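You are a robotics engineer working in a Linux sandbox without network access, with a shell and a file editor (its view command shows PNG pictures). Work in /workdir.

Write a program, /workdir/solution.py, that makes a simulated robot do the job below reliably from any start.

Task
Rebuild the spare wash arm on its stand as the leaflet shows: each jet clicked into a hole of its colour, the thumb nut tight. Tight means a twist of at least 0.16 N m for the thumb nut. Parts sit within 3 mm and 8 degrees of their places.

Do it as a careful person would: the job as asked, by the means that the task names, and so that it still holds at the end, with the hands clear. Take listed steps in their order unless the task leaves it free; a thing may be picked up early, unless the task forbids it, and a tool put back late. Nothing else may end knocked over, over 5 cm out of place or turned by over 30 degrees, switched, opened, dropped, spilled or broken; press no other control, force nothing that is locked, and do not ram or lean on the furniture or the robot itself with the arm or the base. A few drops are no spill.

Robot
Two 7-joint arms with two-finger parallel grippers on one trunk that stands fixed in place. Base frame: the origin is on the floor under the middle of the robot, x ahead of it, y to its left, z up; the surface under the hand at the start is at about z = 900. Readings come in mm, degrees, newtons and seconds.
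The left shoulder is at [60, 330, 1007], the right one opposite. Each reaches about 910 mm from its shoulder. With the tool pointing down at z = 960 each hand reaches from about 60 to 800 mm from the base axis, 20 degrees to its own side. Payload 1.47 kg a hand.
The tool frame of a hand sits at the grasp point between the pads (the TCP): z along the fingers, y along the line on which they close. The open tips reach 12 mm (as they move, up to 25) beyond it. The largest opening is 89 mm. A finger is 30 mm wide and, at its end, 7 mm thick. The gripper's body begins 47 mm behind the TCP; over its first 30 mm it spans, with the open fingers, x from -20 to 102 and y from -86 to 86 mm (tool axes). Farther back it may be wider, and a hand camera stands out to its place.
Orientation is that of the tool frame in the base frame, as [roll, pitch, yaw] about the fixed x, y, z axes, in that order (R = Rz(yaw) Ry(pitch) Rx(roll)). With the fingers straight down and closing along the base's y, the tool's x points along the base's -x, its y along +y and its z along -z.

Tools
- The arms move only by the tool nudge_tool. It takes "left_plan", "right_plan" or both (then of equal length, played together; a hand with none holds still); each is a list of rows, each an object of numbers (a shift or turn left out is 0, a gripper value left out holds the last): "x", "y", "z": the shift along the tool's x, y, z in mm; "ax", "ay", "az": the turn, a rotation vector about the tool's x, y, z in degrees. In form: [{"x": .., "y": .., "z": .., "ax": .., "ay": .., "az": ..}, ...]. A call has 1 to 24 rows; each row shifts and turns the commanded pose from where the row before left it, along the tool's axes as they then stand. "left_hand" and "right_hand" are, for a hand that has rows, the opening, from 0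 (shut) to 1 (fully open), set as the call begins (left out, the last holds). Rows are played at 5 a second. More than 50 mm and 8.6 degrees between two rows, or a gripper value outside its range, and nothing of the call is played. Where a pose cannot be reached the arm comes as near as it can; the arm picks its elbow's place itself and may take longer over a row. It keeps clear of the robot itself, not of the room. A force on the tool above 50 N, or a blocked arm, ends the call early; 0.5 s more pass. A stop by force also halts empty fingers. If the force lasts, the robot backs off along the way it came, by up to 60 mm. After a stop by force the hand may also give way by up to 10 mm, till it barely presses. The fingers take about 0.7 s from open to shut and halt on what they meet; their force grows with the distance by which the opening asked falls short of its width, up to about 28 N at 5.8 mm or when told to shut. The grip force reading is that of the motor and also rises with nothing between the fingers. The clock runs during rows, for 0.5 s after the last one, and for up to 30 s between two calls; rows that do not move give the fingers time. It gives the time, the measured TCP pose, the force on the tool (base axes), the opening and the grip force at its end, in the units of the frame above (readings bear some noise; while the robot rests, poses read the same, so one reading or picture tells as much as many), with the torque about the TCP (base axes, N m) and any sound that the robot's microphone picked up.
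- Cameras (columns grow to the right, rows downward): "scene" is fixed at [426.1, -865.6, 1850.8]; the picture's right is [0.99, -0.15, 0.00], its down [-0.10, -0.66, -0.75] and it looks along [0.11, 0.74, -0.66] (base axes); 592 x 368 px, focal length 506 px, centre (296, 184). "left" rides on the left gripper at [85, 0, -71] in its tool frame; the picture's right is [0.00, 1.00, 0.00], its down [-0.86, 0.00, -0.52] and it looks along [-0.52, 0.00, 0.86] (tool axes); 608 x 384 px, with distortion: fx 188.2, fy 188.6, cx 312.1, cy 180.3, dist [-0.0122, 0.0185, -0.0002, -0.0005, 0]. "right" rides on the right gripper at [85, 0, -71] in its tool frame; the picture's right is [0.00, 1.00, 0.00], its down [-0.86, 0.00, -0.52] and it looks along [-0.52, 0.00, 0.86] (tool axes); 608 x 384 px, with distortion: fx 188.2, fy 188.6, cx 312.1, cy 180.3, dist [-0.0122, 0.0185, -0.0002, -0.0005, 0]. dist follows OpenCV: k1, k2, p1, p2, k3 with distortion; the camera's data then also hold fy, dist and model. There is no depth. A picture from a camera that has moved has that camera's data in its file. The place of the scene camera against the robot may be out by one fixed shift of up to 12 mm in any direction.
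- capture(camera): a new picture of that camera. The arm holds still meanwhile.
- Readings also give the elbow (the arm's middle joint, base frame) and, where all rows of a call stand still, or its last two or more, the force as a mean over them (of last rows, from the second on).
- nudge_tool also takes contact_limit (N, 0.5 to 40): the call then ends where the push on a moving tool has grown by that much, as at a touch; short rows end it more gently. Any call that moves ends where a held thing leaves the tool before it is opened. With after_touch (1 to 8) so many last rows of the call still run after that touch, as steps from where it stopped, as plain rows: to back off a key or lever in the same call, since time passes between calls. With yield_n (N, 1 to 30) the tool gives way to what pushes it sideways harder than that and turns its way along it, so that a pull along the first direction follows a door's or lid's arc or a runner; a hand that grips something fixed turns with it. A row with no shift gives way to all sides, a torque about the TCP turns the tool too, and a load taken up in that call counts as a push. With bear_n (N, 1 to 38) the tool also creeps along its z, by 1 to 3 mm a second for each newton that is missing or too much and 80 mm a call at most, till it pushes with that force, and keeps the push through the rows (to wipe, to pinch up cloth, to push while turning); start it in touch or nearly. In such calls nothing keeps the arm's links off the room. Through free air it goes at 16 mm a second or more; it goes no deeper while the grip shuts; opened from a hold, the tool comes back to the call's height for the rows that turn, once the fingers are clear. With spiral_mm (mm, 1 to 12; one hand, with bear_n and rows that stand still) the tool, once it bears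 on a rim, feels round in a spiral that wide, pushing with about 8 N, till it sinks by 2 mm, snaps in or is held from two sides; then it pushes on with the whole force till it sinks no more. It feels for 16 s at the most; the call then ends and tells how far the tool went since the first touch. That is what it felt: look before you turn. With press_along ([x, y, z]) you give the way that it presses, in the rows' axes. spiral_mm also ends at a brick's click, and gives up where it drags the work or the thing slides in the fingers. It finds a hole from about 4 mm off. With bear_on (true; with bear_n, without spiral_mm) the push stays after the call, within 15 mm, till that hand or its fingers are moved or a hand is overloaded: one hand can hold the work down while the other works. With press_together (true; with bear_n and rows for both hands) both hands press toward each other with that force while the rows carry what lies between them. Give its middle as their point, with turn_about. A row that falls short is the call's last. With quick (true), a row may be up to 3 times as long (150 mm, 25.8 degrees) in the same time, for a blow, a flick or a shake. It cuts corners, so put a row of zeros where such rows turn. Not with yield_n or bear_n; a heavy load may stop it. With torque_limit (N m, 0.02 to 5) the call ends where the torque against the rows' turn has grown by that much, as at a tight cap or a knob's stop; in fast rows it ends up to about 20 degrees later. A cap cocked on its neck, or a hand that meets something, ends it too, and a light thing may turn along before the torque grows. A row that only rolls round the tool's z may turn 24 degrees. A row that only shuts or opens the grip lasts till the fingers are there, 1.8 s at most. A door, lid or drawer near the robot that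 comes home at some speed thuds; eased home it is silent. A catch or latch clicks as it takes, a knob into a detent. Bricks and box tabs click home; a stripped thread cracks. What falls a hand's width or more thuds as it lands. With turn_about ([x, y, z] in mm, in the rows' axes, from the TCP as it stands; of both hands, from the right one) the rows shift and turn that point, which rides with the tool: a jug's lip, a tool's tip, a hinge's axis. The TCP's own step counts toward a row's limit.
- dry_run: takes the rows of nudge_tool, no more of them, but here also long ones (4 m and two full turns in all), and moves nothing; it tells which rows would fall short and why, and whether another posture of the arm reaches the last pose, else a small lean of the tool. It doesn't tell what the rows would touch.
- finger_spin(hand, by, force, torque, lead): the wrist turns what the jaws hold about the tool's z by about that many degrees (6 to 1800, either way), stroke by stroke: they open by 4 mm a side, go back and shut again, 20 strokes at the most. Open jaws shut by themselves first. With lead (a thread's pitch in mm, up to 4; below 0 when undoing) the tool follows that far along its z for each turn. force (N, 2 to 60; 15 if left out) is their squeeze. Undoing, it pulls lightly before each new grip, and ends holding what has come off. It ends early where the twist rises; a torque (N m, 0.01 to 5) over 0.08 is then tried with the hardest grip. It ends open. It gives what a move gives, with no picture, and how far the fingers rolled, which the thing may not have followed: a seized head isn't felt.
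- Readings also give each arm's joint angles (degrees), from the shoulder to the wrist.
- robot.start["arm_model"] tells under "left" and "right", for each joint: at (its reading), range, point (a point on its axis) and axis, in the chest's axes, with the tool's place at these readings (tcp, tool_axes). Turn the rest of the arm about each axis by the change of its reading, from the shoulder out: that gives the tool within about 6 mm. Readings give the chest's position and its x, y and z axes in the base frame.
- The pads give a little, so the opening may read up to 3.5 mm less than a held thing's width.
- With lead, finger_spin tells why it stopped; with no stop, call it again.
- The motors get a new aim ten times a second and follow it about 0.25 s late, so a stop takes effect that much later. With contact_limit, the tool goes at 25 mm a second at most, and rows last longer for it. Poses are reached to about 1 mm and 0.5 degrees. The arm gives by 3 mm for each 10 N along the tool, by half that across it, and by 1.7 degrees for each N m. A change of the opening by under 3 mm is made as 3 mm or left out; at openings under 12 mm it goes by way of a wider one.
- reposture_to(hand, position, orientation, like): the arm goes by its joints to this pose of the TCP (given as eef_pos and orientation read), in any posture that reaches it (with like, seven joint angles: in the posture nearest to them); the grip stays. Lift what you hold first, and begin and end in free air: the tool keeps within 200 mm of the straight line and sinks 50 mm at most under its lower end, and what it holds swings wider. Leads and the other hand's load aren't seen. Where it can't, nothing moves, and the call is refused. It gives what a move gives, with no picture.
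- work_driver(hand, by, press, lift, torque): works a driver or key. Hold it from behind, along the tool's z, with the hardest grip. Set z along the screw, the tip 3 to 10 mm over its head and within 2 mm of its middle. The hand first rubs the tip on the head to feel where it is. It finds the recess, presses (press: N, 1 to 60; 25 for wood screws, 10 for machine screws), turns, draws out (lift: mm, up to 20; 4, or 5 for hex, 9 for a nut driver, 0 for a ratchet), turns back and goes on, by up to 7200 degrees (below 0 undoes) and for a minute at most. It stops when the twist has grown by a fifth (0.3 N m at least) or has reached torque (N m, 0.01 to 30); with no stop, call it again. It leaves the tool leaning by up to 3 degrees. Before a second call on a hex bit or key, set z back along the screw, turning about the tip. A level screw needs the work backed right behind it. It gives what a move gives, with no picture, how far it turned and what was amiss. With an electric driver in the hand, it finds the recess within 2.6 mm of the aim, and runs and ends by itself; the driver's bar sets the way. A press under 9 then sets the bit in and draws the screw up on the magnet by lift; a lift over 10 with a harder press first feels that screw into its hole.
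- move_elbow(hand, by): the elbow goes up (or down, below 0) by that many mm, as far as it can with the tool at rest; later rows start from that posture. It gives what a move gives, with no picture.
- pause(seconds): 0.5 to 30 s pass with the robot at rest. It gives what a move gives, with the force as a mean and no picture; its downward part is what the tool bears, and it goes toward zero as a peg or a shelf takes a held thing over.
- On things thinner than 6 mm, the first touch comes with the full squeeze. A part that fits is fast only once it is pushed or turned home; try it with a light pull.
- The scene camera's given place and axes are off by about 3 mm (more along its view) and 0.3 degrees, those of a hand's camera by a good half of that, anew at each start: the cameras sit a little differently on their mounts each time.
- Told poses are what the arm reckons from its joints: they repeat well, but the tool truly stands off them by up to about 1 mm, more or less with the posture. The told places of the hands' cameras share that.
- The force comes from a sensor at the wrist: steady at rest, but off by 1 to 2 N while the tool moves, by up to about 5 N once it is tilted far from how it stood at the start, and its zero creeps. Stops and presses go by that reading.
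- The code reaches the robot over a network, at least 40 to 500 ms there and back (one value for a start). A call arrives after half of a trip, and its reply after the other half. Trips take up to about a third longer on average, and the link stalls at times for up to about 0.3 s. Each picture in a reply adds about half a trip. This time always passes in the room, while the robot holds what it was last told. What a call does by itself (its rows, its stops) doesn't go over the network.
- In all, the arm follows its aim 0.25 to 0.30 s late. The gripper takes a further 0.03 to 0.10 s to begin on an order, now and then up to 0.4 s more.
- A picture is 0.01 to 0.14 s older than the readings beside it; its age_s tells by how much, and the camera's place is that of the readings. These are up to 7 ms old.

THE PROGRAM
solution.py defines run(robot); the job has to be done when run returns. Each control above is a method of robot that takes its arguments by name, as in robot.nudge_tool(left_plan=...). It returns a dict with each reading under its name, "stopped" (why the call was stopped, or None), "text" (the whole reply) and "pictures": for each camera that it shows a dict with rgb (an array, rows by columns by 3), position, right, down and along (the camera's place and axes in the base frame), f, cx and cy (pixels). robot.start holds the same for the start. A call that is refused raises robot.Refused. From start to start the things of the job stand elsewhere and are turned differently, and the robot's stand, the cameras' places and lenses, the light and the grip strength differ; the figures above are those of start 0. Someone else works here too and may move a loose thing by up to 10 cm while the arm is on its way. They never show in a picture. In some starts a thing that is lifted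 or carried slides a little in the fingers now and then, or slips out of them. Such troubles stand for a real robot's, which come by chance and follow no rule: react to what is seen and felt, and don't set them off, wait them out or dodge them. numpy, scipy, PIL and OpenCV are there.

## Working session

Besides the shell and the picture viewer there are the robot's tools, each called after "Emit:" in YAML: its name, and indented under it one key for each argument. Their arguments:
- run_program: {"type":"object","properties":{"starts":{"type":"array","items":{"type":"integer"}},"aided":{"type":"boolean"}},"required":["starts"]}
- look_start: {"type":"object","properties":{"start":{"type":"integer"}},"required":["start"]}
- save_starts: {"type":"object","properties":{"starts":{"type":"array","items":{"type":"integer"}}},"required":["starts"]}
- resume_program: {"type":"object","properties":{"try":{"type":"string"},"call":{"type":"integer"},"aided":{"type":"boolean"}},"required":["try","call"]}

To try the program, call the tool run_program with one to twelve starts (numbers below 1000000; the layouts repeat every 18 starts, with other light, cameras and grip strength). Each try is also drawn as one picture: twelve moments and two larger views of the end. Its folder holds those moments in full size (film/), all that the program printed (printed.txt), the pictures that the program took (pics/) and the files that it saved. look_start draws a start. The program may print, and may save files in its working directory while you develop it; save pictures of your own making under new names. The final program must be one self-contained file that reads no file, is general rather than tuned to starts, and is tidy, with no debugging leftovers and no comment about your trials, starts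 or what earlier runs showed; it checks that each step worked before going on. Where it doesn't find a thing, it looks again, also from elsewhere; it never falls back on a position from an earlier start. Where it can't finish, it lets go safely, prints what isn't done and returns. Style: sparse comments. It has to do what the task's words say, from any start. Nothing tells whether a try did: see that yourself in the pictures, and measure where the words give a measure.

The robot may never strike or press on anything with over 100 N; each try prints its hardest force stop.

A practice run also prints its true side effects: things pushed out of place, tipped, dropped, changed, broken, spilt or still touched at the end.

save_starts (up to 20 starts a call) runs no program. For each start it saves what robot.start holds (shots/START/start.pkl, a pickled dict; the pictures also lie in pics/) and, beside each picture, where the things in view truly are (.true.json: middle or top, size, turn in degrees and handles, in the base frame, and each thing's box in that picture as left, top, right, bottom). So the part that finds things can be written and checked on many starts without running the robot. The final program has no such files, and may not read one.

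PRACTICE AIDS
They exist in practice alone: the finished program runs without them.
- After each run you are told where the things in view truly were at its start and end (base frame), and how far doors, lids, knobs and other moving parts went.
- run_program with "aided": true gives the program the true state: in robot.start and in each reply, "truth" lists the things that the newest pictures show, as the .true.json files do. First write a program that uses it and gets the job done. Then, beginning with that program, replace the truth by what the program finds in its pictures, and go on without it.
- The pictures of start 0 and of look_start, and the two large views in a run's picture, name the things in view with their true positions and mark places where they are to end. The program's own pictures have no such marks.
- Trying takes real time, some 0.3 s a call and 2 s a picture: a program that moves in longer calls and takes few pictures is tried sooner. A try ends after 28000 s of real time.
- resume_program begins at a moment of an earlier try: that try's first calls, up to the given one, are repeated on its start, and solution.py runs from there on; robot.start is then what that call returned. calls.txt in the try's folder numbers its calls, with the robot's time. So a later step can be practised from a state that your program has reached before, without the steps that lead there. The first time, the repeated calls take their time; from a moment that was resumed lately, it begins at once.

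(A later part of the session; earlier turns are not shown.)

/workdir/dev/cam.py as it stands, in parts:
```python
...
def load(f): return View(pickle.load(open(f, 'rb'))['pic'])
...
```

Emit:
run_program:
  starts: [1,3,5,7,11,16]
  aided: true

```text
start 1: the program ran to its end; ended at 50 s after 45 calls; force stops 0; side effects: none; picture: runs/010_start1/film.png
truly, at the start (base frame, mm): spindle stand middle [589.0, 97.0, 959.0], turned -85.0 degrees; bearing ring middle [561.0, 301.0, 906.0], turned -168.0 degrees; spare wash arm middle [449.0, 135.0, 913.0], turned -97.0 degrees; hub bush middle [621.0, 406.0, 920.0], turned -91.0 degrees; rinse rose middle [622.0, 484.0, 911.0], turned -91.0 degrees; thumb nut middle [532.0, 487.0, 913.0], turned -91.0 degrees; spray jet middle [562.0, -199.0, 920.0], turned -87.0 degrees; spray jet middle [604.0, -141.0, 920.0], turned -87.0 degrees; spray jet middle [563.0, -35.0, 909.0], turned -165.0 degrees; spray jet middle [607.0, -197.0, 920.0], turned -87.0 degrees; spray jet middle [649.0, -138.0, 920.0], turned -87.0 degrees; spray jet middle [517.0, -202.0, 920.0], turned -87.0 degrees; spray jet middle [652.0, -194.0, 920.0], turned -87.0 degrees; spray jet middle [486.0, -91.0, 912.0], turned 32.0 degrees; jet tray middle [583.0, -170.0, 910.0], turned -87.0 degrees; hub parts tray middle [577.0, 447.0, 911.0], turned -91.0 degrees
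truly, at the end (base frame, mm): spindle stand middle [589.0, 97.0, 959.0], turned -85.0 degrees; bearing ring middle [561.0, 301.0, 906.0], turned -168.0 degrees; spare wash arm middle [449.0, 135.0, 913.0], turned -97.0 degrees; hub bush middle [621.0, 406.0, 920.0], turned -91.0 degrees; rinse rose middle [622.0, 484.0, 911.0], turned -91.0 degrees; thumb nut middle [532.0, 487.0, 913.0], turned -91.0 degrees; spray jet middle [562.0, -199.0, 920.0], turned -87.0 degrees; spray jet middle [604.0, -141.0, 920.0], turned -87.0 degrees; spray jet middle [563.0, -35.0, 909.0], turned -165.0 degrees; spray jet middle [607.0, -197.0, 920.0], turned -87.0 degrees; spray jet middle [649.0, -138.0, 920.0], turned -87.0 degrees; spray jet middle [517.0, -202.0, 920.0], turned -87.0 degrees; spray jet middle [652.0, -194.0, 920.0], turned -87.0 degrees; spray jet middle [486.0, -91.0, 912.0], turned 32.0 degrees; jet tray middle [583.0, -170.0, 910.0], turned -87.0 degrees; hub parts tray middle [577.0, 447.0, 911.0], turned -91.0 degrees
[] 49.5

start 3: the program ran to its end; ended at 61 s after 45 calls; force stops 0; side effects: none; picture: runs/010_start3/film.png
truly, at the start (base frame, mm): spindle stand middle [642.0, -30.0, 959.0], turned -93.0 degrees; bearing ring middle [613.0, 234.0, 910.0], turned -2.0 degrees; spare wash arm middle [484.0, -33.0, 913.0], turned -84.0 degrees; hub bush middle [678.0, 256.0, 920.0], turned -79.0 degrees; rinse rose middle [664.0, 333.0, 911.0], turned -79.0 degrees; thumb nut middle [575.0, 318.0, 913.0], turned -79.0 degrees; spray jet middle [608.0, -348.0, 920.0], turned -90.0 degrees; spray jet middle [660.0, -261.0, 916.0], turned -96.0 degrees; spray jet middle [630.0, -204.0, 909.0], turned -74.0 degrees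; spray jet middle [653.0, -348.0, 920.0], turned -90.0 degrees; spray jet middle [698.0, -292.0, 920.0], turned -90.0 degrees; spray jet middle [563.0, -348.0, 920.0], turned -90.0 degrees; spray jet middle [698.0, -348.0, 920.0], turned -90.0 degrees; spray jet middle [509.0, -328.0, 909.0], turned -171.0 degrees; jet tray middle [630.0, -320.0, 910.0], turned -90.0 degrees; label drawer middle [351.0, -100.0, 771.0], slid to 0.0 (shut 0.0, open 240.0)
truly, at the end (base frame, mm): spindle stand middle [642.0, -30.0, 959.0], turned -93.0 degrees; bearing ring middle [613.0, 234.0, 910.0], turned -2.0 degrees; spare wash arm middle [484.0, -33.0, 913.0], turned -84.0 degrees; hub bush middle [678.0, 256.0, 920.0], turned -79.0 degrees; rinse rose middle [664.0, 333.0, 911.0], turned -79.0 degrees; thumb nut middle [575.0, 318.0, 913.0], turned -79.0 degrees; spray jet middle [608.0, -348.0, 920.0], turned -90.0 degrees; spray jet middle [660.0, -261.0, 916.0], turned -96.0 degrees; spray jet middle [630.0, -204.0, 909.0], turned -74.0 degrees; spray jet middle [653.0, -348.0, 920.0], turned -90.0 degrees; spray jet middle [698.0, -292.0, 920.0], turned -90.0 degrees; spray jet middle [563.0, -348.0, 920.0], turned -90.0 degrees; spray jet middle [698.0, -348.0, 920.0], turned -90.0 degrees; spray jet middle [509.0, -328.0, 909.0], turned -171.0 degrees; jet tray middle [630.0, -320.0, 910.0], turned -90.0 degrees; hub parts tray middle [627.0, 287.0, 911.0], turned -79.0 degrees
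truly, parts that move: label drawer slides from 0 (shut) to 240 (open) mm: 0 at the start, 0 to 0 on the way, 0 at the end
[] 60.6

start 5: the program ran to its end; ended at 71 s after 45 calls; force stops 0; side effects: none; picture: runs/010_start5/film.png
truly, at the start (base frame, mm): spindle stand middle [592.0, 32.0, 959.0], turned -100.0 degrees; bearing ring middle [541.0, 180.0, 906.0], turned -31.0 degrees; spare wash arm middle [425.0, 26.0, 913.0], turned -97.0 degrees; hub bush middle [648.0, 295.0, 920.0], turned -90.0 degrees; rinse rose middle [648.0, 373.0, 911.0], turned -90.0 degrees; thumb nut middle [558.0, 376.0, 913.0], turned -90.0 degrees; spray jet middle [543.0, -298.0, 921.0], turned -89.0 degrees; spray jet middle [494.0, -212.0, 915.0], turned -103.0 degrees; spray jet middle [587.0, -210.0, 915.0], turned 94.0 degrees; spray jet middle [588.0, -297.0, 921.0], turned -89.0 degrees; spray jet middle [632.0, -240.0, 921.0], turned -89.0 degrees; spray jet middle [498.0, -299.0, 921.0], turned -89.0 degrees; spray jet middle [633.0, -296.0, 921.0], turned -89.0 degrees; spray jet middle [603.0, -161.0, 909.0], turned 62.0 degrees; jet tray middle [565.0, -269.0, 910.0], turned -89.0 degrees; hub parts tray middle [603.0, 335.0, 911.0], turned -90.0 degrees
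truly, at the end (base frame, mm): spindle stand middle [592.0, 32.0, 959.0], turned -100.0 degrees; bearing ring middle [541.0, 180.0, 906.0], turned -31.0 degrees; spare wash arm middle [425.0, 26.0, 913.0], turned -97.0 degrees; hub bush middle [648.0, 295.0, 920.0], turned -90.0 degrees; rinse rose middle [648.0, 373.0, 911.0], turned -90.0 degrees; thumb nut middle [558.0, 376.0, 913.0], turned -90.0 degrees; spray jet middle [543.0, -298.0, 921.0], turned -89.0 degrees; spray jet middle [494.0, -212.0, 915.0], turned -103.0 degrees; spray jet middle [587.0, -210.0, 915.0], turned 94.0 degrees; spray jet middle [588.0, -297.0, 921.0], turned -89.0 degrees; spray jet middle [632.0, -240.0, 921.0], turned -89.0 degrees; spray jet middle [498.0, -299.0, 921.0], turned -89.0 degrees; spray jet middle [633.0, -296.0, 921.0], turned -89.0 degrees; spray jet middle [603.0, -161.0, 909.0], turned 62.0 degrees; jet tray middle [565.0, -269.0, 910.0], turned -89.0 degrees; hub parts tray middle [603.0, 335.0, 911.0], turned -90.0 degrees
[] 69.7

start 7: the program ran to its end; ended at 64 s after 46 calls; force stops 0; side effects: none; picture: runs/010_start7/film.png
truly, at the start (base frame, mm): spindle stand middle [585.0, 36.0, 959.0], turned -94.0 degrees; bearing ring middle [561.0, 161.0, 906.0], turned -97.0 degrees; spare wash arm middle [452.0, 33.0, 913.0], turned -90.0 degrees; hub bush middle [607.0, 304.0, 920.0], turned -95.0 degrees; rinse rose middle [615.0, 382.0, 911.0], turned -95.0 degrees; thumb nut middle [525.0, 392.0, 913.0], turned -95.0 degrees; spray jet middle [557.0, -296.0, 920.0], turned -96.0 degrees; spray jet middle [579.0, -205.0, 917.0], turned -73.0 degrees; spray jet middle [596.0, -181.0, 909.0], turned -104.0 degrees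; spray jet middle [602.0, -300.0, 920.0], turned -96.0 degrees; spray jet middle [652.0, -249.0, 920.0], turned -96.0 degrees; spray jet middle [512.0, -291.0, 920.0], turned -96.0 degrees; spray jet middle [646.0, -305.0, 920.0], turned -96.0 degrees; spray jet middle [471.0, -242.0, 912.0], turned 147.0 degrees; hub parts tray middle [566.0, 348.0, 911.0], turned -95.0 degrees
truly, at the end (base frame, mm): spindle stand middle [585.0, 36.0, 959.0], turned -94.0 degrees; bearing ring middle [561.0, 161.0, 906.0], turned -97.0 degrees; spare wash arm middle [452.0, 33.0, 913.0], turned -90.0 degrees; hub bush middle [607.0, 304.0, 920.0], turned -95.0 degrees; rinse rose middle [615.0, 382.0, 911.0], turned -95.0 degrees; thumb nut middle [525.0, 392.0, 913.0], turned -95.0 degrees; spray jet middle [557.0, -296.0, 920.0], turned -96.0 degrees; spray jet middle [579.0, -205.0, 917.0], turned -73.0 degrees; spray jet middle [596.0, -181.0, 909.0], turned -104.0 degrees; spray jet middle [602.0, -300.0, 920.0], turned -96.0 degrees; spray jet middle [652.0, -249.0, 920.0], turned -96.0 degrees; spray jet middle [512.0, -291.0, 920.0], turned -96.0 degrees; spray jet middle [646.0, -305.0, 920.0], turned -96.0 degrees; spray jet middle [471.0, -242.0, 912.0], turned 147.0 degrees; jet tray middle [582.0, -270.0, 910.0], turned -96.0 degrees; hub parts tray middle [566.0, 348.0, 911.0], turned -95.0 degrees
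[] 63.4

start 11: the program ran to its end; ended at 59 s after 45 calls; force stops 0; side effects: none; picture: runs/010_start11/film.png
truly, at the start (base frame, mm): spindle stand middle [569.0, 2.0, 959.0], turned -176.0 degrees; bearing ring middle [541.0, 186.0, 906.0], turned 47.0 degrees; spare wash arm middle [433.0, 150.0, 913.0], turned -93.0 degrees; hub bush middle [648.0, 316.0, 920.0], turned -79.0 degrees; rinse rose middle [633.0, 392.0, 911.0], turned -79.0 degrees; thumb nut middle [545.0, 377.0, 913.0], turned -79.0 degrees; spray jet middle [555.0, -298.0, 920.0], turned -92.0 degrees; spray jet middle [602.0, -244.0, 920.0], turned -92.0 degrees; spray jet middle [467.0, -247.0, 914.0], turned 173.0 degrees; spray jet middle [600.0, -300.0, 920.0], turned -92.0 degrees; spray jet middle [647.0, -245.0, 920.0], turned -92.0 degrees; spray jet middle [510.0, -296.0, 920.0], turned -92.0 degrees; spray jet middle [645.0, -301.0, 920.0], turned -92.0 degrees; spray jet middle [492.0, -127.0, 909.0], turned -163.0 degrees; jet tray middle [579.0, -271.0, 910.0], turned -92.0 degrees
truly, at the end (base frame, mm): spindle stand middle [569.0, 2.0, 959.0], turned -176.0 degrees; bearing ring middle [541.0, 186.0, 906.0], turned 47.0 degrees; spare wash arm middle [433.0, 150.0, 913.0], turned -93.0 degrees; hub bush middle [648.0, 316.0, 920.0], turned -79.0 degrees; rinse rose middle [633.0, 392.0, 911.0], turned -79.0 degrees; thumb nut middle [545.0, 377.0, 913.0], turned -79.0 degrees; spray jet middle [555.0, -298.0, 920.0], turned -92.0 degrees; spray jet middle [602.0, -244.0, 920.0], turned -92.0 degrees; spray jet middle [467.0, -247.0, 914.0], turned 173.0 degrees; spray jet middle [600.0, -300.0, 920.0], turned -92.0 degrees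; spray jet middle [647.0, -245.0, 920.0], turned -92.0 degrees; spray jet middle [510.0, -296.0, 920.0], turned -92.0 degrees; spray jet middle [645.0, -301.0, 920.0], turned -92.0 degrees; spray jet middle [492.0, -127.0, 909.0], turned -163.0 degrees; jet tray middle [579.0, -271.0, 910.0], turned -92.0 degrees; hub parts tray middle [596.0, 346.0, 911.0], turned -79.0 degrees
[] 58.6

start 16: the program ran to its end; ended at 59 s after 45 calls; force stops 0; side effects: none; picture: runs/010_start16/film.png
truly, at the start (base frame, mm): spindle stand middle [594.0, 50.0, 959.0], turned -35.0 degrees; bearing ring middle [531.0, 338.0, 910.0], turned 155.0 degrees; spare wash arm middle [517.0, 224.0, 913.0], turned -10.0 degrees; hub bush middle [617.0, 363.0, 920.0], turned -86.0 degrees; rinse rose middle [611.0, 440.0, 911.0], turned -86.0 degrees; thumb nut middle [521.0, 436.0, 913.0], turned -86.0 degrees; spray jet middle [608.0, -248.0, 920.0], turned -90.0 degrees; spray jet middle [521.0, -135.0, 909.0], turned -59.0 degrees; spray jet middle [640.0, -80.0, 909.0], turned -33.0 degrees; spray jet middle [653.0, -248.0, 920.0], turned -90.0 degrees; spray jet middle [698.0, -192.0, 920.0], turned -90.0 degrees; spray jet middle [563.0, -248.0, 920.0], turned -90.0 degrees; spray jet middle [698.0, -248.0, 920.0], turned -90.0 degrees; spray jet middle [598.0, -123.0, 909.0], turned 71.0 degrees; jet tray middle [630.0, -220.0, 910.0], turned -90.0 degrees; label drawer middle [351.0, 0.0, 771.0], slid to 0.0 (shut 0.0, open 240.0)
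truly, at the end (base frame, mm): spindle stand middle [594.0, 50.0, 959.0], turned -35.0 degrees; bearing ring middle [531.0, 338.0, 910.0], turned 155.0 degrees; spare wash arm middle [517.0, 224.0, 913.0], turned -10.0 degrees; hub bush middle [617.0, 363.0, 920.0], turned -86.0 degrees; rinse rose middle [611.0, 440.0, 911.0], turned -86.0 degrees; thumb nut middle [521.0, 436.0, 913.0], turned -86.0 degrees; spray jet middle [608.0, -248.0, 920.0], turned -90.0 degrees; spray jet middle [521.0, -135.0, 909.0], turned -59.0 degrees; spray jet middle [640.0, -80.0, 909.0], turned -33.0 degrees; spray jet middle [653.0, -248.0, 920.0], turned -90.0 degrees; spray jet middle [698.0, -192.0, 920.0], turned -90.0 degrees; spray jet middle [563.0, -248.0, 920.0], turned -90.0 degrees; spray jet middle [698.0, -248.0, 920.0], turned -90.0 degrees; spray jet middle [598.0, -123.0, 909.0], turned 71.0 degrees; jet tray middle [630.0, -220.0, 910.0], turned -90.0 degrees; hub parts tray middle [569.0, 399.0, 911.0], turned -86.0 degrees
truly, parts that move: label drawer slides from 0 (shut) to 240 (open) mm: 0 at the start, 0 to 0 on the way, 0 at the end
   !! margin right -90 [np.float64(610.5567365361597), np.float64(207.50342312164162), 1045] [44. 57.  0. 24. -0. 94.  0.]
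   [32 nudge_tool]  ['right hand out of reach, approached as far as the arm can: row 12 (row 12: the arm is stretched; short by 12.0 mm and 1.0 degrees)']
[] 58.6
```

```bash
cd /workdir; ls -ld --time-style=full-iso runs/01*
```

```text
drwxr-xr-x 4 agent agent 4096 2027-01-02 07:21:13.914025767 +0000 runs/010_start1
drwxr-xr-x 4 agent agent 4096 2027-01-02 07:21:19.710026011 +0000 runs/010_start11
drwxr-xr-x 4 agent agent 4096 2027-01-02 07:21:48.726027235 +0000 runs/010_start16
drwxr-xr-x 4 agent agent 4096 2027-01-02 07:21:27.414026336 +0000 runs/010_start3
drwxr-xr-x 4 agent agent 4096 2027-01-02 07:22:01.034027754 +0000 runs/010_start5
drwxr-xr-x 4 agent agent 4096 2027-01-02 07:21:27.830026354 +0000 runs/010_start7
```

```bash
cd /workdir; ls; ls dev runs; cat dev/kin.py dev/mot.py dev/cam.py
```

```text
dev
mont.py
pics
pr.sh
runs
shots
solution.py
start0
tr.py
v
dev:
base.py
cam.py
e1.py
e2.py
e3.py
e4.py
e5.py
e6.py
e7.py
e8.py
e9.py
kin.py
mot.py
t1.py

runs:
002_start0
003_start0
004_start0
005_start0
006_start0
007_start0
008_start0
009_start0
010_start1
010_start11
010_start16
010_start3
010_start5
010_start7
import numpy as np
from scipy.spatial.transform import Rotation as Rot
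def spin(axis, rad):
    x, y, z = axis
    K = np.array([[0, -z, y], [z, 0, -x], [-y, x, 0]])
    return np.eye(3) + np.sin(rad) * K + (1 - np.cos(rad)) * K @ K
def rotvec(R):
    return Rot.from_matrix(R).as_rotvec()
class Chain:
    def __init__(s, start, side):
        m = start['arm_model'][side]
        C, o = np.array(start['chest axes'], float).T, np.array(start['chest position'], float)
        s.at = np.array(m['at'], float); s.range = np.array(m['range'], float)
        s.point = np.array(m['point']) @ C.T + o
        s.axis = np.array(m['axis']) @ C.T; s.axis /= np.linalg.norm(s.axis, axis=1)[:, None]
        s.tcp = C @ m['tcp'] + o
        s.R = Rot.from_matrix(C @ np.array(m['tool_axes']).T).as_matrix()
    def fk(s, q):
        R, t = np.eye(3), np.zeros(3); P, A = [], []
        for p, a, d in zip(s.point, s.axis, np.radians(q - s.at)):
            P.append(R @ p + t); A.append(R @ a)
            T = spin(a, d); t = t + R @ (p - T @ p); R = R @ T
        return R @ s.tcp + t, R @ s.R, np.array(P), np.array(A)
    def ik(s, q, p, R, steps=12, lift=0.0):
        q = np.array(q, float)
        for i in range(steps):
            p0, R0, P, A = s.fk(q)
            e = np.r_[p - p0, 200 * rotvec(R @ R0.T)]
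            if np.abs(e).max() < .2 and (not lift or i > 2): return q, True
            J = np.vstack([np.cross(A, p0 - P).T, 200 * A.T])
            Ji = J.T @ np.linalg.inv(J @ J.T + 25 * np.eye(6))
            dq = Ji @ e
            if lift and i < 3:
                n = np.linalg.svd(J)[2][-1]
                up = np.cross(A[:3], P[3] - P[:3])[:, 2] @ n[:3]
                dq += n * np.clip(up * lift, -.1, .1)
            q += np.degrees(dq) * min(1, .4 / max(np.abs(dq).max(), 1e-9))
        return q, np.abs(e).max() < 1
import cv2, pickle
def rv(v): return Rot.from_rotvec(v, degrees=True).as_matrix()
DOWN = np.diag([-1., 1., -1.])
def tool(yaw=0., tilt=0.):
    return rv([0, 0, yaw]) @ rv([0, -tilt, 0]) @ DOWN
def reach(op): return float(np.interp(op, [0, 8, 18, 27, 40, 53, 71, 89], [24.2, 24.5, 24.6, 24.6, 23.7, 21.9, 17.9, 12.0]))
def extra(o): return [l[:160] for l in o['text'].split('\n') if not l.startswith(('left_', 'right_', 'chest', 't:', 'left joints', 'right joints', 'stop', 'hardest', 'taken'))]
class Link:
    def __init__(s, robot): s.r = robot; s.last = dict(robot.start); s.n = 0
    def call(s, name, **k):
        o = getattr(s.r, name)(**k); s.n += 1
        s.last.update(o)
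        if o['stopped'] or extra(o): print('   [%d %s]' % (s.n, name), (o['stopped'] or '')[:110], extra(o))
        return o
class Hand:
    def __init__(s, link, side):
        s.link, s.side = link, side
        s.chain = Chain(link.r.start if 'arm_model' in link.r.start else MODEL, side)
    def read(s, k): return s.link.last[s.side + '_' + k]
    pos = property(lambda s: np.array(s.read('eef_pos'), float))
    rot = property(lambda s: Rot.from_euler('xyz', s.read('orientation'), degrees=True).as_matrix())
    joints = property(lambda s: np.array(s.read('joint angles'), float))
    def play(s, rows, width=None, **k):
        if width is not None: k[s.side + '_hand'] = float(np.clip(width / 89, 0, 1))
        for i in range(0, len(rows), 24):
            o = s.link.call('nudge_tool', **{s.side + '_plan': rows[i:i + 24]}, **k)
            if o['stopped']: break
        return o
    def route(s, p, R, step):
        p0, R0 = s.pos, s.rot
        D = R0.T @ R
        ax = np.cross([0, 0, 1.], D[:, 2]); n = np.linalg.norm(ax)
        swing = ax / n * np.degrees(np.arctan2(n, D[2, 2])) if n > 1e-9 else np.zeros(3)
        T = rv(swing).T @ D
        twist = np.degrees(np.arctan2(T[1, 0], T[0, 0]))
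        best = None
        for tw in (twist, twist - np.copysign(360, twist)):
            n = int(max(1, np.ceil(np.linalg.norm(p - p0) / step), np.ceil(np.hypot(np.linalg.norm(swing), tw) / 8)))
            poses = [(p0 + (p - p0) * i / n, R0 @ rv(swing * i / n) @ rv([0, 0, tw * i / n])) for i in range(n + 1)]
            q, margin = s.joints, 180
            for a, B in poses[1:]:
                q, ok = s.chain.ik(q, a, B)
                margin = min(margin, (q - s.chain.range[:, 0]).min(), (s.chain.range[:, 1] - q).min(), 180 if ok else -90)
            if best is None or margin > best[0] + 15: best = margin, poses, q
            if margin > 0: break
        return best
    def plan(s, p, R, step=45.):
        margin, poses, q = s.route(np.array(p, float), R, step)
        if margin < 0: print('   !! margin', s.side, round(margin), p, np.round(q))
        return [dict(zip(('x', 'y', 'z', 'ax', 'ay', 'az'), map(float, [*(A.T @ (b - a)), *np.degrees(rotvec(A.T @ B))]))) for (a, A), (b, B) in zip(poses, poses[1:])]
    def move(s, p, R=None, step=45., **k):
        p = np.array(p, float); R = s.rot if R is None else R
        margin, poses, q = s.route(p, R, step)
        rows = [dict(zip(('x', 'y', 'z', 'ax', 'ay', 'az'), map(float, [*(A.T @ (b - a)), *np.degrees(rotvec(A.T @ B))]))) for (a, A), (b, B) in zip(poses, poses[1:])]
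        o = s.play(rows, **k)
        if margin < 0 or (np.linalg.norm(s.pos - p) > 4 and not o['stopped']): print('   !! margin', round(margin), 'err', np.round(s.pos - p), np.round(q), s.joints)
        return o
    def exact(s, p, R=None, tol=.35):
        R = s.rot if R is None else R
        for i in range(7):
            if s.move(p, R)['stopped'] or np.linalg.norm((s.pos - p)[:2]) < tol: break
    def grip(s, mm):
        return s.play([{}] * 4, width=mm)
    def weigh(s):
        return np.array(s.link.call('pause', seconds=.6)[s.side + '_mean force'])
    def snap(s, name):
        pic = s.link.call('capture', camera=s.side)['pictures'][s.side]
        pickle.dump(dict(pic=pic, read={k: v for k, v in s.link.last.items() if k != 'pictures'}), open(name + '.pkl', 'wb'))
        return pic
    def show(s, *names, near=None):
        for t in s.link.last['truth']:
            if any(n in t['name'] for n in names) and (near is None or np.linalg.norm(np.array(t['centre']) - near) < 30): print('   TRUE', t['name'], t['centre'], t['yaw'], t['tilt'], t['foot_top_z'])
MODEL = {'arm_model': {'left': {'at': [59.14, -14.25, -20.23, 87.89, -5.11, 105.54, -141.88], 'range': [[-175.0, 175.0], [-116.0, 118.0], [-175.0, 175.0], [-3.0, 181.0], [-175.0, 175.0], [-95.0, 178.0], [-175.0, 175.0]], 'point': [[60.0, 330.0, 0.0], [60.0, 330.0, 0.0], [23.0, 391.9, 284.0], [63.1, 360.2, 296.1], [310.8, 174.5, 461.8], [310.8, 174.5, 461.8], [370.5, 127.7, 364.7]], 'axis': [[0.0, 0.0, -1.0], [0.8585, 0.5129, 0.0], [0.1262, -0.2113, -0.9692], [0.6336, 0.769, -0.0851], [-0.7581, 0.5952, -0.2665], [0.6173, 0.7867, 0.0008], [0.0007, -0.0015, 1.0]], 'slides': [False, False, False, False, False, False, False], 'tcp': [370.4, 127.9, 214.9], 'tool_axes': [[-1.0, 0.0, 0.0007], [0.0, 1.0, 0.0015], [-0.0007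, 0.0015, -1.0]]}, 'right': {'at': [66.68, -29.56, -25.09, 101.83, -12.5, 105.0, -138.8], 'range': [[-175.0, 175.0], [-116.0, 118.0], [-175.0, 175.0], [-3.0, 181.0], [-175.0, 175.0], [-95.0, 178.0], [-175.0, 175.0]], 'point': [[60.0, -330.0, 0.0], [60.0, -330.0, 0.0], [2.8, -462.8, 254.9], [39.6, -433.6, 278.3], [284.7, -241.1, 440.1], [284.7, -241.1, 440.1], [341.8, -191.0, 343.1]], 'axis': [[0.0, 0.0, 1.0], [-0.9183, 0.3959, 0.0], [-0.1954, -0.4531, 0.8698], [-0.6857, 0.6972, 0.2092], [0.7264, 0.6366, 0.2591], [-0.6591, 0.752, 0.0002], [0.0001, 0.0003, -1.0]], 'slides': [False, False, False, False, False, False, False], 'tcp': [341.9, -190.9, 193.3], 'tool_axes': [[-1.0, -0.0006, -0.0001], [-0.0006, 1.0, 0.0003], [0.0001, 0.0003, -1.0]]}}, 'chest axes': [[1.0, 0.0004, 0.0], [-0.0004, 1.0, 0.0], [0.0, 0.0, 1.0]], 'chest position': [-0.2, -0.0, 1006.8]}
import numpy as np, cv2, pickle
class View:
    def __init__(s, pic):
        s.rgb = pic['rgb']; s.p = np.array(pic['position'], float)
        u, _, vt = np.linalg.svd(np.array([pic['right'], pic['down'], pic['along']], float).T)
        s.R = u @ vt
        s.f = np.array([pic['f'], pic.get('fy', pic['f'])]); s.c = np.array([pic['cx'], pic['cy']])
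        s.dist = np.array(pic.get('dist', np.zeros(5)), float)
    def project(s, P):
        q = (np.asarray(P, float) - s.p) @ s.R
        z = np.maximum(q[..., 2], 1e-3); x, y = q[..., 0] / z, q[..., 1] / z
        k1, k2, p1, p2, k3 = s.dist; r = np.minimum(x * x + y * y, 9)
        g = 1 + r * (k1 + r * (k2 + r * k3))
        return np.stack([x * g + 2 * p1 * x * y + p2 * (r + 2 * x * x), y * g + p1 * (r + 2 * y * y) + 2 * p2 * x * y], -1) * s.f + s.c
    def ray(s, uv):
        uv = np.asarray(uv, float)
        K = np.array([[s.f[0], 0, s.c[0]], [0, s.f[1], s.c[1]], [0, 0, 1]])
        n = cv2.undistortPoints(uv.reshape(-1, 1, 2), K, s.dist).reshape(uv.shape)
        return np.concatenate([n, np.ones(n.shape[:-1] + (1,))], -1) @ s.R.T
    def ground(s, uv, z):
        d = s.ray(uv); return s.p + d * ((z - s.p[2]) / d[..., 2:3])
    def plane(s, o, a, b, na, nb, res):
        i, j = np.meshgrid(np.arange(-na, na + 1e-6, res), np.arange(-nb, nb + 1e-6, res))
        uv = s.project(np.array(o) + i[..., None] * np.array(a) + j[..., None] * np.array(b)).astype(np.float32)
        return cv2.remap(s.rgb, uv[..., 0], uv[..., 1], cv2.INTER_CUBIC)
def load(f): return View(pickle.load(open(f, 'rb'))['pic'])
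def grid(img, na, nb, res, step=5):
    img = np.ascontiguousarray(img[..., ::-1]); o = img.copy()
    for k in np.arange(-(na // step) * step, na + .1, step):
        x = int(round((k + na) / res)); cv2.line(o, (x, 0), (x, img.shape[0]), (0, 255, 0) if k % 10 == 0 else (255, 0, 255), 1)
    for k in np.arange(-(nb // step) * step, nb + .1, step):
        y = int(round((k + nb) / res)); cv2.line(o, (0, y), (img.shape[1], y), (0, 255, 0) if k % 10 == 0 else (255, 0, 255), 1)
    img = cv2.addWeighted(img, .75, o, .25, 0)
    for k in np.arange(-(na // 10) * 10, na + .1, 10): cv2.putText(img, str(int(k)), (int((k + na) / res), 10), 0, .35, (0, 0, 255))
    for k in np.arange(-(nb // 10) * 10, nb + .1, 10): cv2.putText(img, str(int(k)), (0, int((k + nb) / res)), 0, .35, (0, 0, 255))
    return img
def tile(rows):
    R = []
    for r in rows:
        h = max(a.shape[0] for a in r); R.append(np.hstack([np.pad(a, ((0, h - a.shape[0]), (0, 4), (0, 0))) for a in r]))
    w = max(a.shape[1] for a in R)
    return np.vstack([np.pad(a, ((0, 4), (0, w - a.shape[1]), (0, 0))) for a in R])
```

```bash
cd /workdir; cat dev/e9.py; cat tr.py mont.py pr.sh; ls runs/010_start1 runs/010_start1/pics | head -80
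```

```text
def both(k, a, b):
    n = max(len(a), len(b)); a = a + [{}] * (n - len(a)); b = b + [{}] * (n - len(b))
    for i in range(0, n, 24): k.call('nudge_tool', left_plan=a[i:i + 24], right_plan=b[i:i + 24])
def down(cam, yaw=180):
    R = tool(yaw, -31)
    return np.array(cam, float) - R @ [85, 0, -71], R
def run(robot):
    k = Link(robot); h = Hand(k, 'left'); r = Hand(k, 'right')
    both(k, h.plan([380, 330, 1160], tool(0)), r.plan([380, -250, 1160], tool(0)))
    both(k, [dict(az=-22.5)] * 8, [dict(az=22.5)] * 8)
    both(k, h.plan(*down([520, 380, 1200])), r.plan(*down([520, -30, 1200])))
    h.snap('sL0'); r.snap('sR0')
    T = {t['name']: t for t in k.last['truth']}
    both(k, h.plan(*down([520, 170, 1200])), r.plan(*down([520, -240, 1200])))
    h.snap('sL1'); r.snap('sR1')
    T.update({t['name']: t for t in k.last['truth']})
    J = np.array([t['centre'] for t in k.last['truth'] if t['name'] == 'spray jet' and t['tilt'] > 10])
    a = T['spare wash arm']; c = np.array(a['centre'][:2]); u = np.array([np.cos(np.radians(a['yaw'])), np.sin(np.radians(a['yaw']))]); u *= np.sign(u[1])
    S = np.array(T['spindle stand']['centre'][:2])
    for g, sg in ((h, 1), (r, -1)):
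        p = c + sg * 95 * u
        az = np.degrees(np.arctan2(p[1] - 330 * sg, p[0] - 60))
        o = r if g is h else h
        pl = [g.plan([*p, 1045], tool(az + 180)), o.plan([400, -sg * 380, 1150], tool(180))]
        both(k, *pl[::sg])
        g.play([dict(az=20)] * 6); g.snap(g.side[0] + 'c0')
        g.play([dict(az=-20)] * 6); g.snap(g.side[0] + 'c1')
        g.play([dict(az=-20)] * 6); g.snap(g.side[0] + 'c2')
        g.play([dict(az=20)] * 6)
        if g is h:
            g.move(*down([*(S - [60, 0]), 1160])); g.snap('st0')
            g.move(*down([*(S + [-10, 70]), 1160], 150)); g.snap('st1')
            for n in ('bearing ring', 'hub bush', 'thumb nut'):
                p = np.array(T[n]['centre'], float)
                g.move([p[0], p[1], 1050], tool(180, -15))
                g.move([p[0], p[1], p[2] + 70], tool(180, -15)); g.snap(n.split()[-1])
                if n == 'bearing ring': g.move([p[0], p[1], 1050])
            g.move([550, 350, 1100])
        else:
            p = J.mean(0)
            for i, d in enumerate([(-35, -45), (0, 15), (40, -40)]):
                g.move(*down([p[0] + d[0], p[1] + d[1], 1085])); g.snap('j%d' % i)
    print([(t['centre'], t['yaw'], t.get('size')) for t in T.values() if 'leaflet' in t['name']], k.last['t'])
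import json,pickle
def truth(s):
    T={}
    for c in ['scene','left','right']:
        for t in json.load(open(f'/workdir/shots/{s}/pics/000_{c}.true.json'))['things']:
            T[(t['name'],tuple(t.get('centre',[])))]=t
    return list(T.values())
import sys,cv2,numpy as np
# usage: mont.py out scale cols rot crop(x0,y0,x1,y1|-) files...
out,sc,cols,rot,crop=sys.argv[1],float(sys.argv[2]),int(sys.argv[3]),int(sys.argv[4]),sys.argv[5]
I=[]
for f in sys.argv[6:]:
    a=cv2.imread(f)
    if crop!='-':
        x0,y0,x1,y1=map(int,crop.split(',')); a=a[y0:y1,x0:x1]
    if rot: a=a[::-1,::-1]
    a=cv2.resize(np.ascontiguousarray(a),None,fx=sc,fy=sc,interpolation=cv2.INTER_CUBIC)
    cv2.putText(a,f.split('/')[-1][:-4],(4,14),0,.5,(0,255,0),1)
    I.append(a)
h=max(a.shape[0] for a in I);w=max(a.shape[1] for a in I)
W=np.zeros((h*((len(I)+cols-1)//cols),w*cols,3),np.uint8)
for i,a in enumerate(I): W[h*(i//cols):h*(i//cols)+a.shape[0],w*(i%cols):w*(i%cols)+a.shape[1]]=a
cv2.imwrite(out,W)
#!/bin/bash
cut -c1-${1:-260} $(ls -d /workdir/runs/* | tail -1)/printed.txt
runs/010_start1:
bush.pkl
calls.txt
film
film.png
j0.pkl
j1.pkl
j2.pkl
lc0.pkl
lc1.pkl
lc2.pkl
nut.pkl
pics
printed.txt
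rc0.pkl
rc1.pkl
rc2.pkl
ring.pkl
sL0.pkl
sL1.pkl
sR0.pkl
sR1.pkl
solution.py
st0.pkl
st1.pkl

runs/010_start1/pics:
000_left.json
000_left.png
000_right.json
000_right.png
000_scene.json
000_scene.png
005_left.json
005_left.png
006_right.json
006_right.png
008_left.json
008_left.png
009_right.json
009_right.png
013_left.json
013_left.png
015_left.json
015_left.png
018_left.json
018_left.png
021_left.json
021_left.png
024_left.json
024_left.png
027_left.json
027_left.png
032_left.json
032_left.png
035_left.json
035_left.png
040_right.json
040_right.png
043_right.json
043_right.png
045_right.json
045_right.png
049_right.json
049_right.png
051_right.json
051_right.png
053_right.json
053_right.png
```

```bash
cd /workdir; L=""; for s in 1 3 5; do for n in 005_left 008_left 006_right 009_right; do L="$L runs/010_start$s/pics/$n.png"; done; done; python3 mont.py v/a.png 0.8 4 0 - $L; L=""; for s in 7 11 16; do for n in 005_left 008_left 006_right 009_right; do L="$L runs/010_start$s/pics/$n.png"; done; done; python3 mont.py v/b.png 0.8 4 0 - $L; python3 -c "
import pickle
d=pickle.load(open('runs/010_start1/sL1.pkl','rb'))
for t in d['read']['truth']: print(t)
print({k:v for k,v in d['pic'].items() if k!='rgb'})" | cut -c1-330
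```

```text
{'name': 'spindle stand', 'centre': [589.0, 97.0, 959.0], 'size': [138.0, 139.0, 119.0], 'yaw': -85.0, 'tilt': 0, 'foot_top_z': [900.0, 1019.0]}
{'name': 'bearing ring', 'centre': [561.0, 301.0, 906.0], 'size': [38.0, 38.0, 12.0], 'yaw': -168.0, 'tilt': 0, 'foot_top_z': [900.0, 912.0]}
{'name': 'spare wash arm', 'centre': [449.0, 135.0, 913.0], 'size': [390.0, 52.0, 26.0], 'yaw': -97.0, 'tilt': 0, 'foot_top_z': [900.0, 926.0]}
{'name': 'hub bush', 'centre': [621.0, 406.0, 920.0], 'size': [38.0, 38.0, 32.0], 'yaw': -91.0, 'tilt': 0, 'foot_top_z': [904.0, 936.0]}
{'name': 'rinse rose', 'centre': [622.0, 484.0, 911.0], 'size': [54.0, 54.0, 14.0], 'yaw': -91.0, 'tilt': 0, 'foot_top_z': [904.0, 918.0]}
{'name': 'thumb nut', 'centre': [532.0, 487.0, 913.0], 'size': [34.0, 34.0, 18.0], 'yaw': -91.0, 'tilt': 0, 'foot_top_z': [904.0, 922.0]}
{'name': 'spray jet', 'centre': [562.0, -199.0, 920.0], 'size': [18.0, 18.0, 25.0], 'yaw': -87.0, 'tilt': 0, 'foot_top_z': [908.0, 933.0]}
{'name': 'spray jet', 'centre': [604.0, -141.0, 920.0], 'size': [18.0, 18.0, 25.0], 'yaw': -87.0, 'tilt': 0, 'foot_top_z': [908.0, 933.0]}
{'name': 'spray jet', 'centre': [563.0, -35.0, 909.0], 'size': [18.0, 18.0, 25.0], 'yaw': -165.0, 'tilt': 90, 'foot_top_z': [900.0, 918.0]}
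{'name': 'spray jet', 'centre': [607.0, -197.0, 920.0], 'size': [18.0, 18.0, 25.0], 'yaw': -87.0, 'tilt': 0, 'foot_top_z': [908.0, 933.0]}
{'name': 'spray jet', 'centre': [649.0, -138.0, 920.0], 'size': [18.0, 18.0, 25.0], 'yaw': -87.0, 'tilt': 0, 'foot_top_z': [908.0, 933.0]}
{'name': 'spray jet', 'centre': [517.0, -202.0, 920.0], 'size': [18.0, 18.0, 25.0], 'yaw': -87.0, 'tilt': 0, 'foot_top_z': [908.0, 933.0]}
{'name': 'spray jet', 'centre': [652.0, -194.0, 920.0], 'size': [18.0, 18.0, 25.0], 'yaw': -87.0, 'tilt': 0, 'foot_top_z': [908.0, 933.0]}
{'name': 'spray jet', 'centre': [486.0, -91.0, 912.0], 'size': [18.0, 18.0, 25.0], 'yaw': 32.0, 'tilt': 180, 'foot_top_z': [900.0, 925.0]}
{'name': 'jet tray', 'centre': [583.0, -170.0, 910.0], 'size': [140.0, 190.0, 20.0], 'yaw': -87.0, 'tilt': 0, 'foot_top_z': [900.0, 920.0]}
{'name': 'hub parts tray', 'centre': [577.0, 447.0, 911.0], 'size': [170.0, 190.0, 22.0], 'yaw': -91.0, 'tilt': 0, 'foot_top_z': [900.0, 922.0]}
{'position': array([ 521.6,  170.3, 1201.8]), 'right': array([ 0.0027, -1.    ,  0.0049]), 'down': array([-1.0e+00, -2.7e-03,  5.0e-04]), 'along': array([-4.0e-04, -4.9e-03, -1.0e+00]), 'f': 188.2, 'cx': 312.1, 'cy': 180.3, 'fy': 188.6, 'dist': array([-0.0122,  0.0185, -0.0002, -0.0005,  0.    ]), 'model': 'radial', 'age_s': 0.1[ WARN:0@0.009] global loadsave.cpp:275 findDecoder imread_('runs/010_start7/pics/005_left.png'): can't open/read file: check file path/integrity
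Traceback (most recent call last):
  File "/workdir/mont.py", line 10, in <module>
    a=cv2.resize(np.ascontiguousarray(a),None,fx=sc,fy=sc,interpolation=cv2.INTER_CUBIC)
cv2.error: OpenCV(4.12.0) :-1: error: (-5:Bad argument) in function 'resize'
> Overload resolution failed:
>  - src data type = object is not supported
>  - Expected Ptr<cv::UMat> for argument 'src'
```

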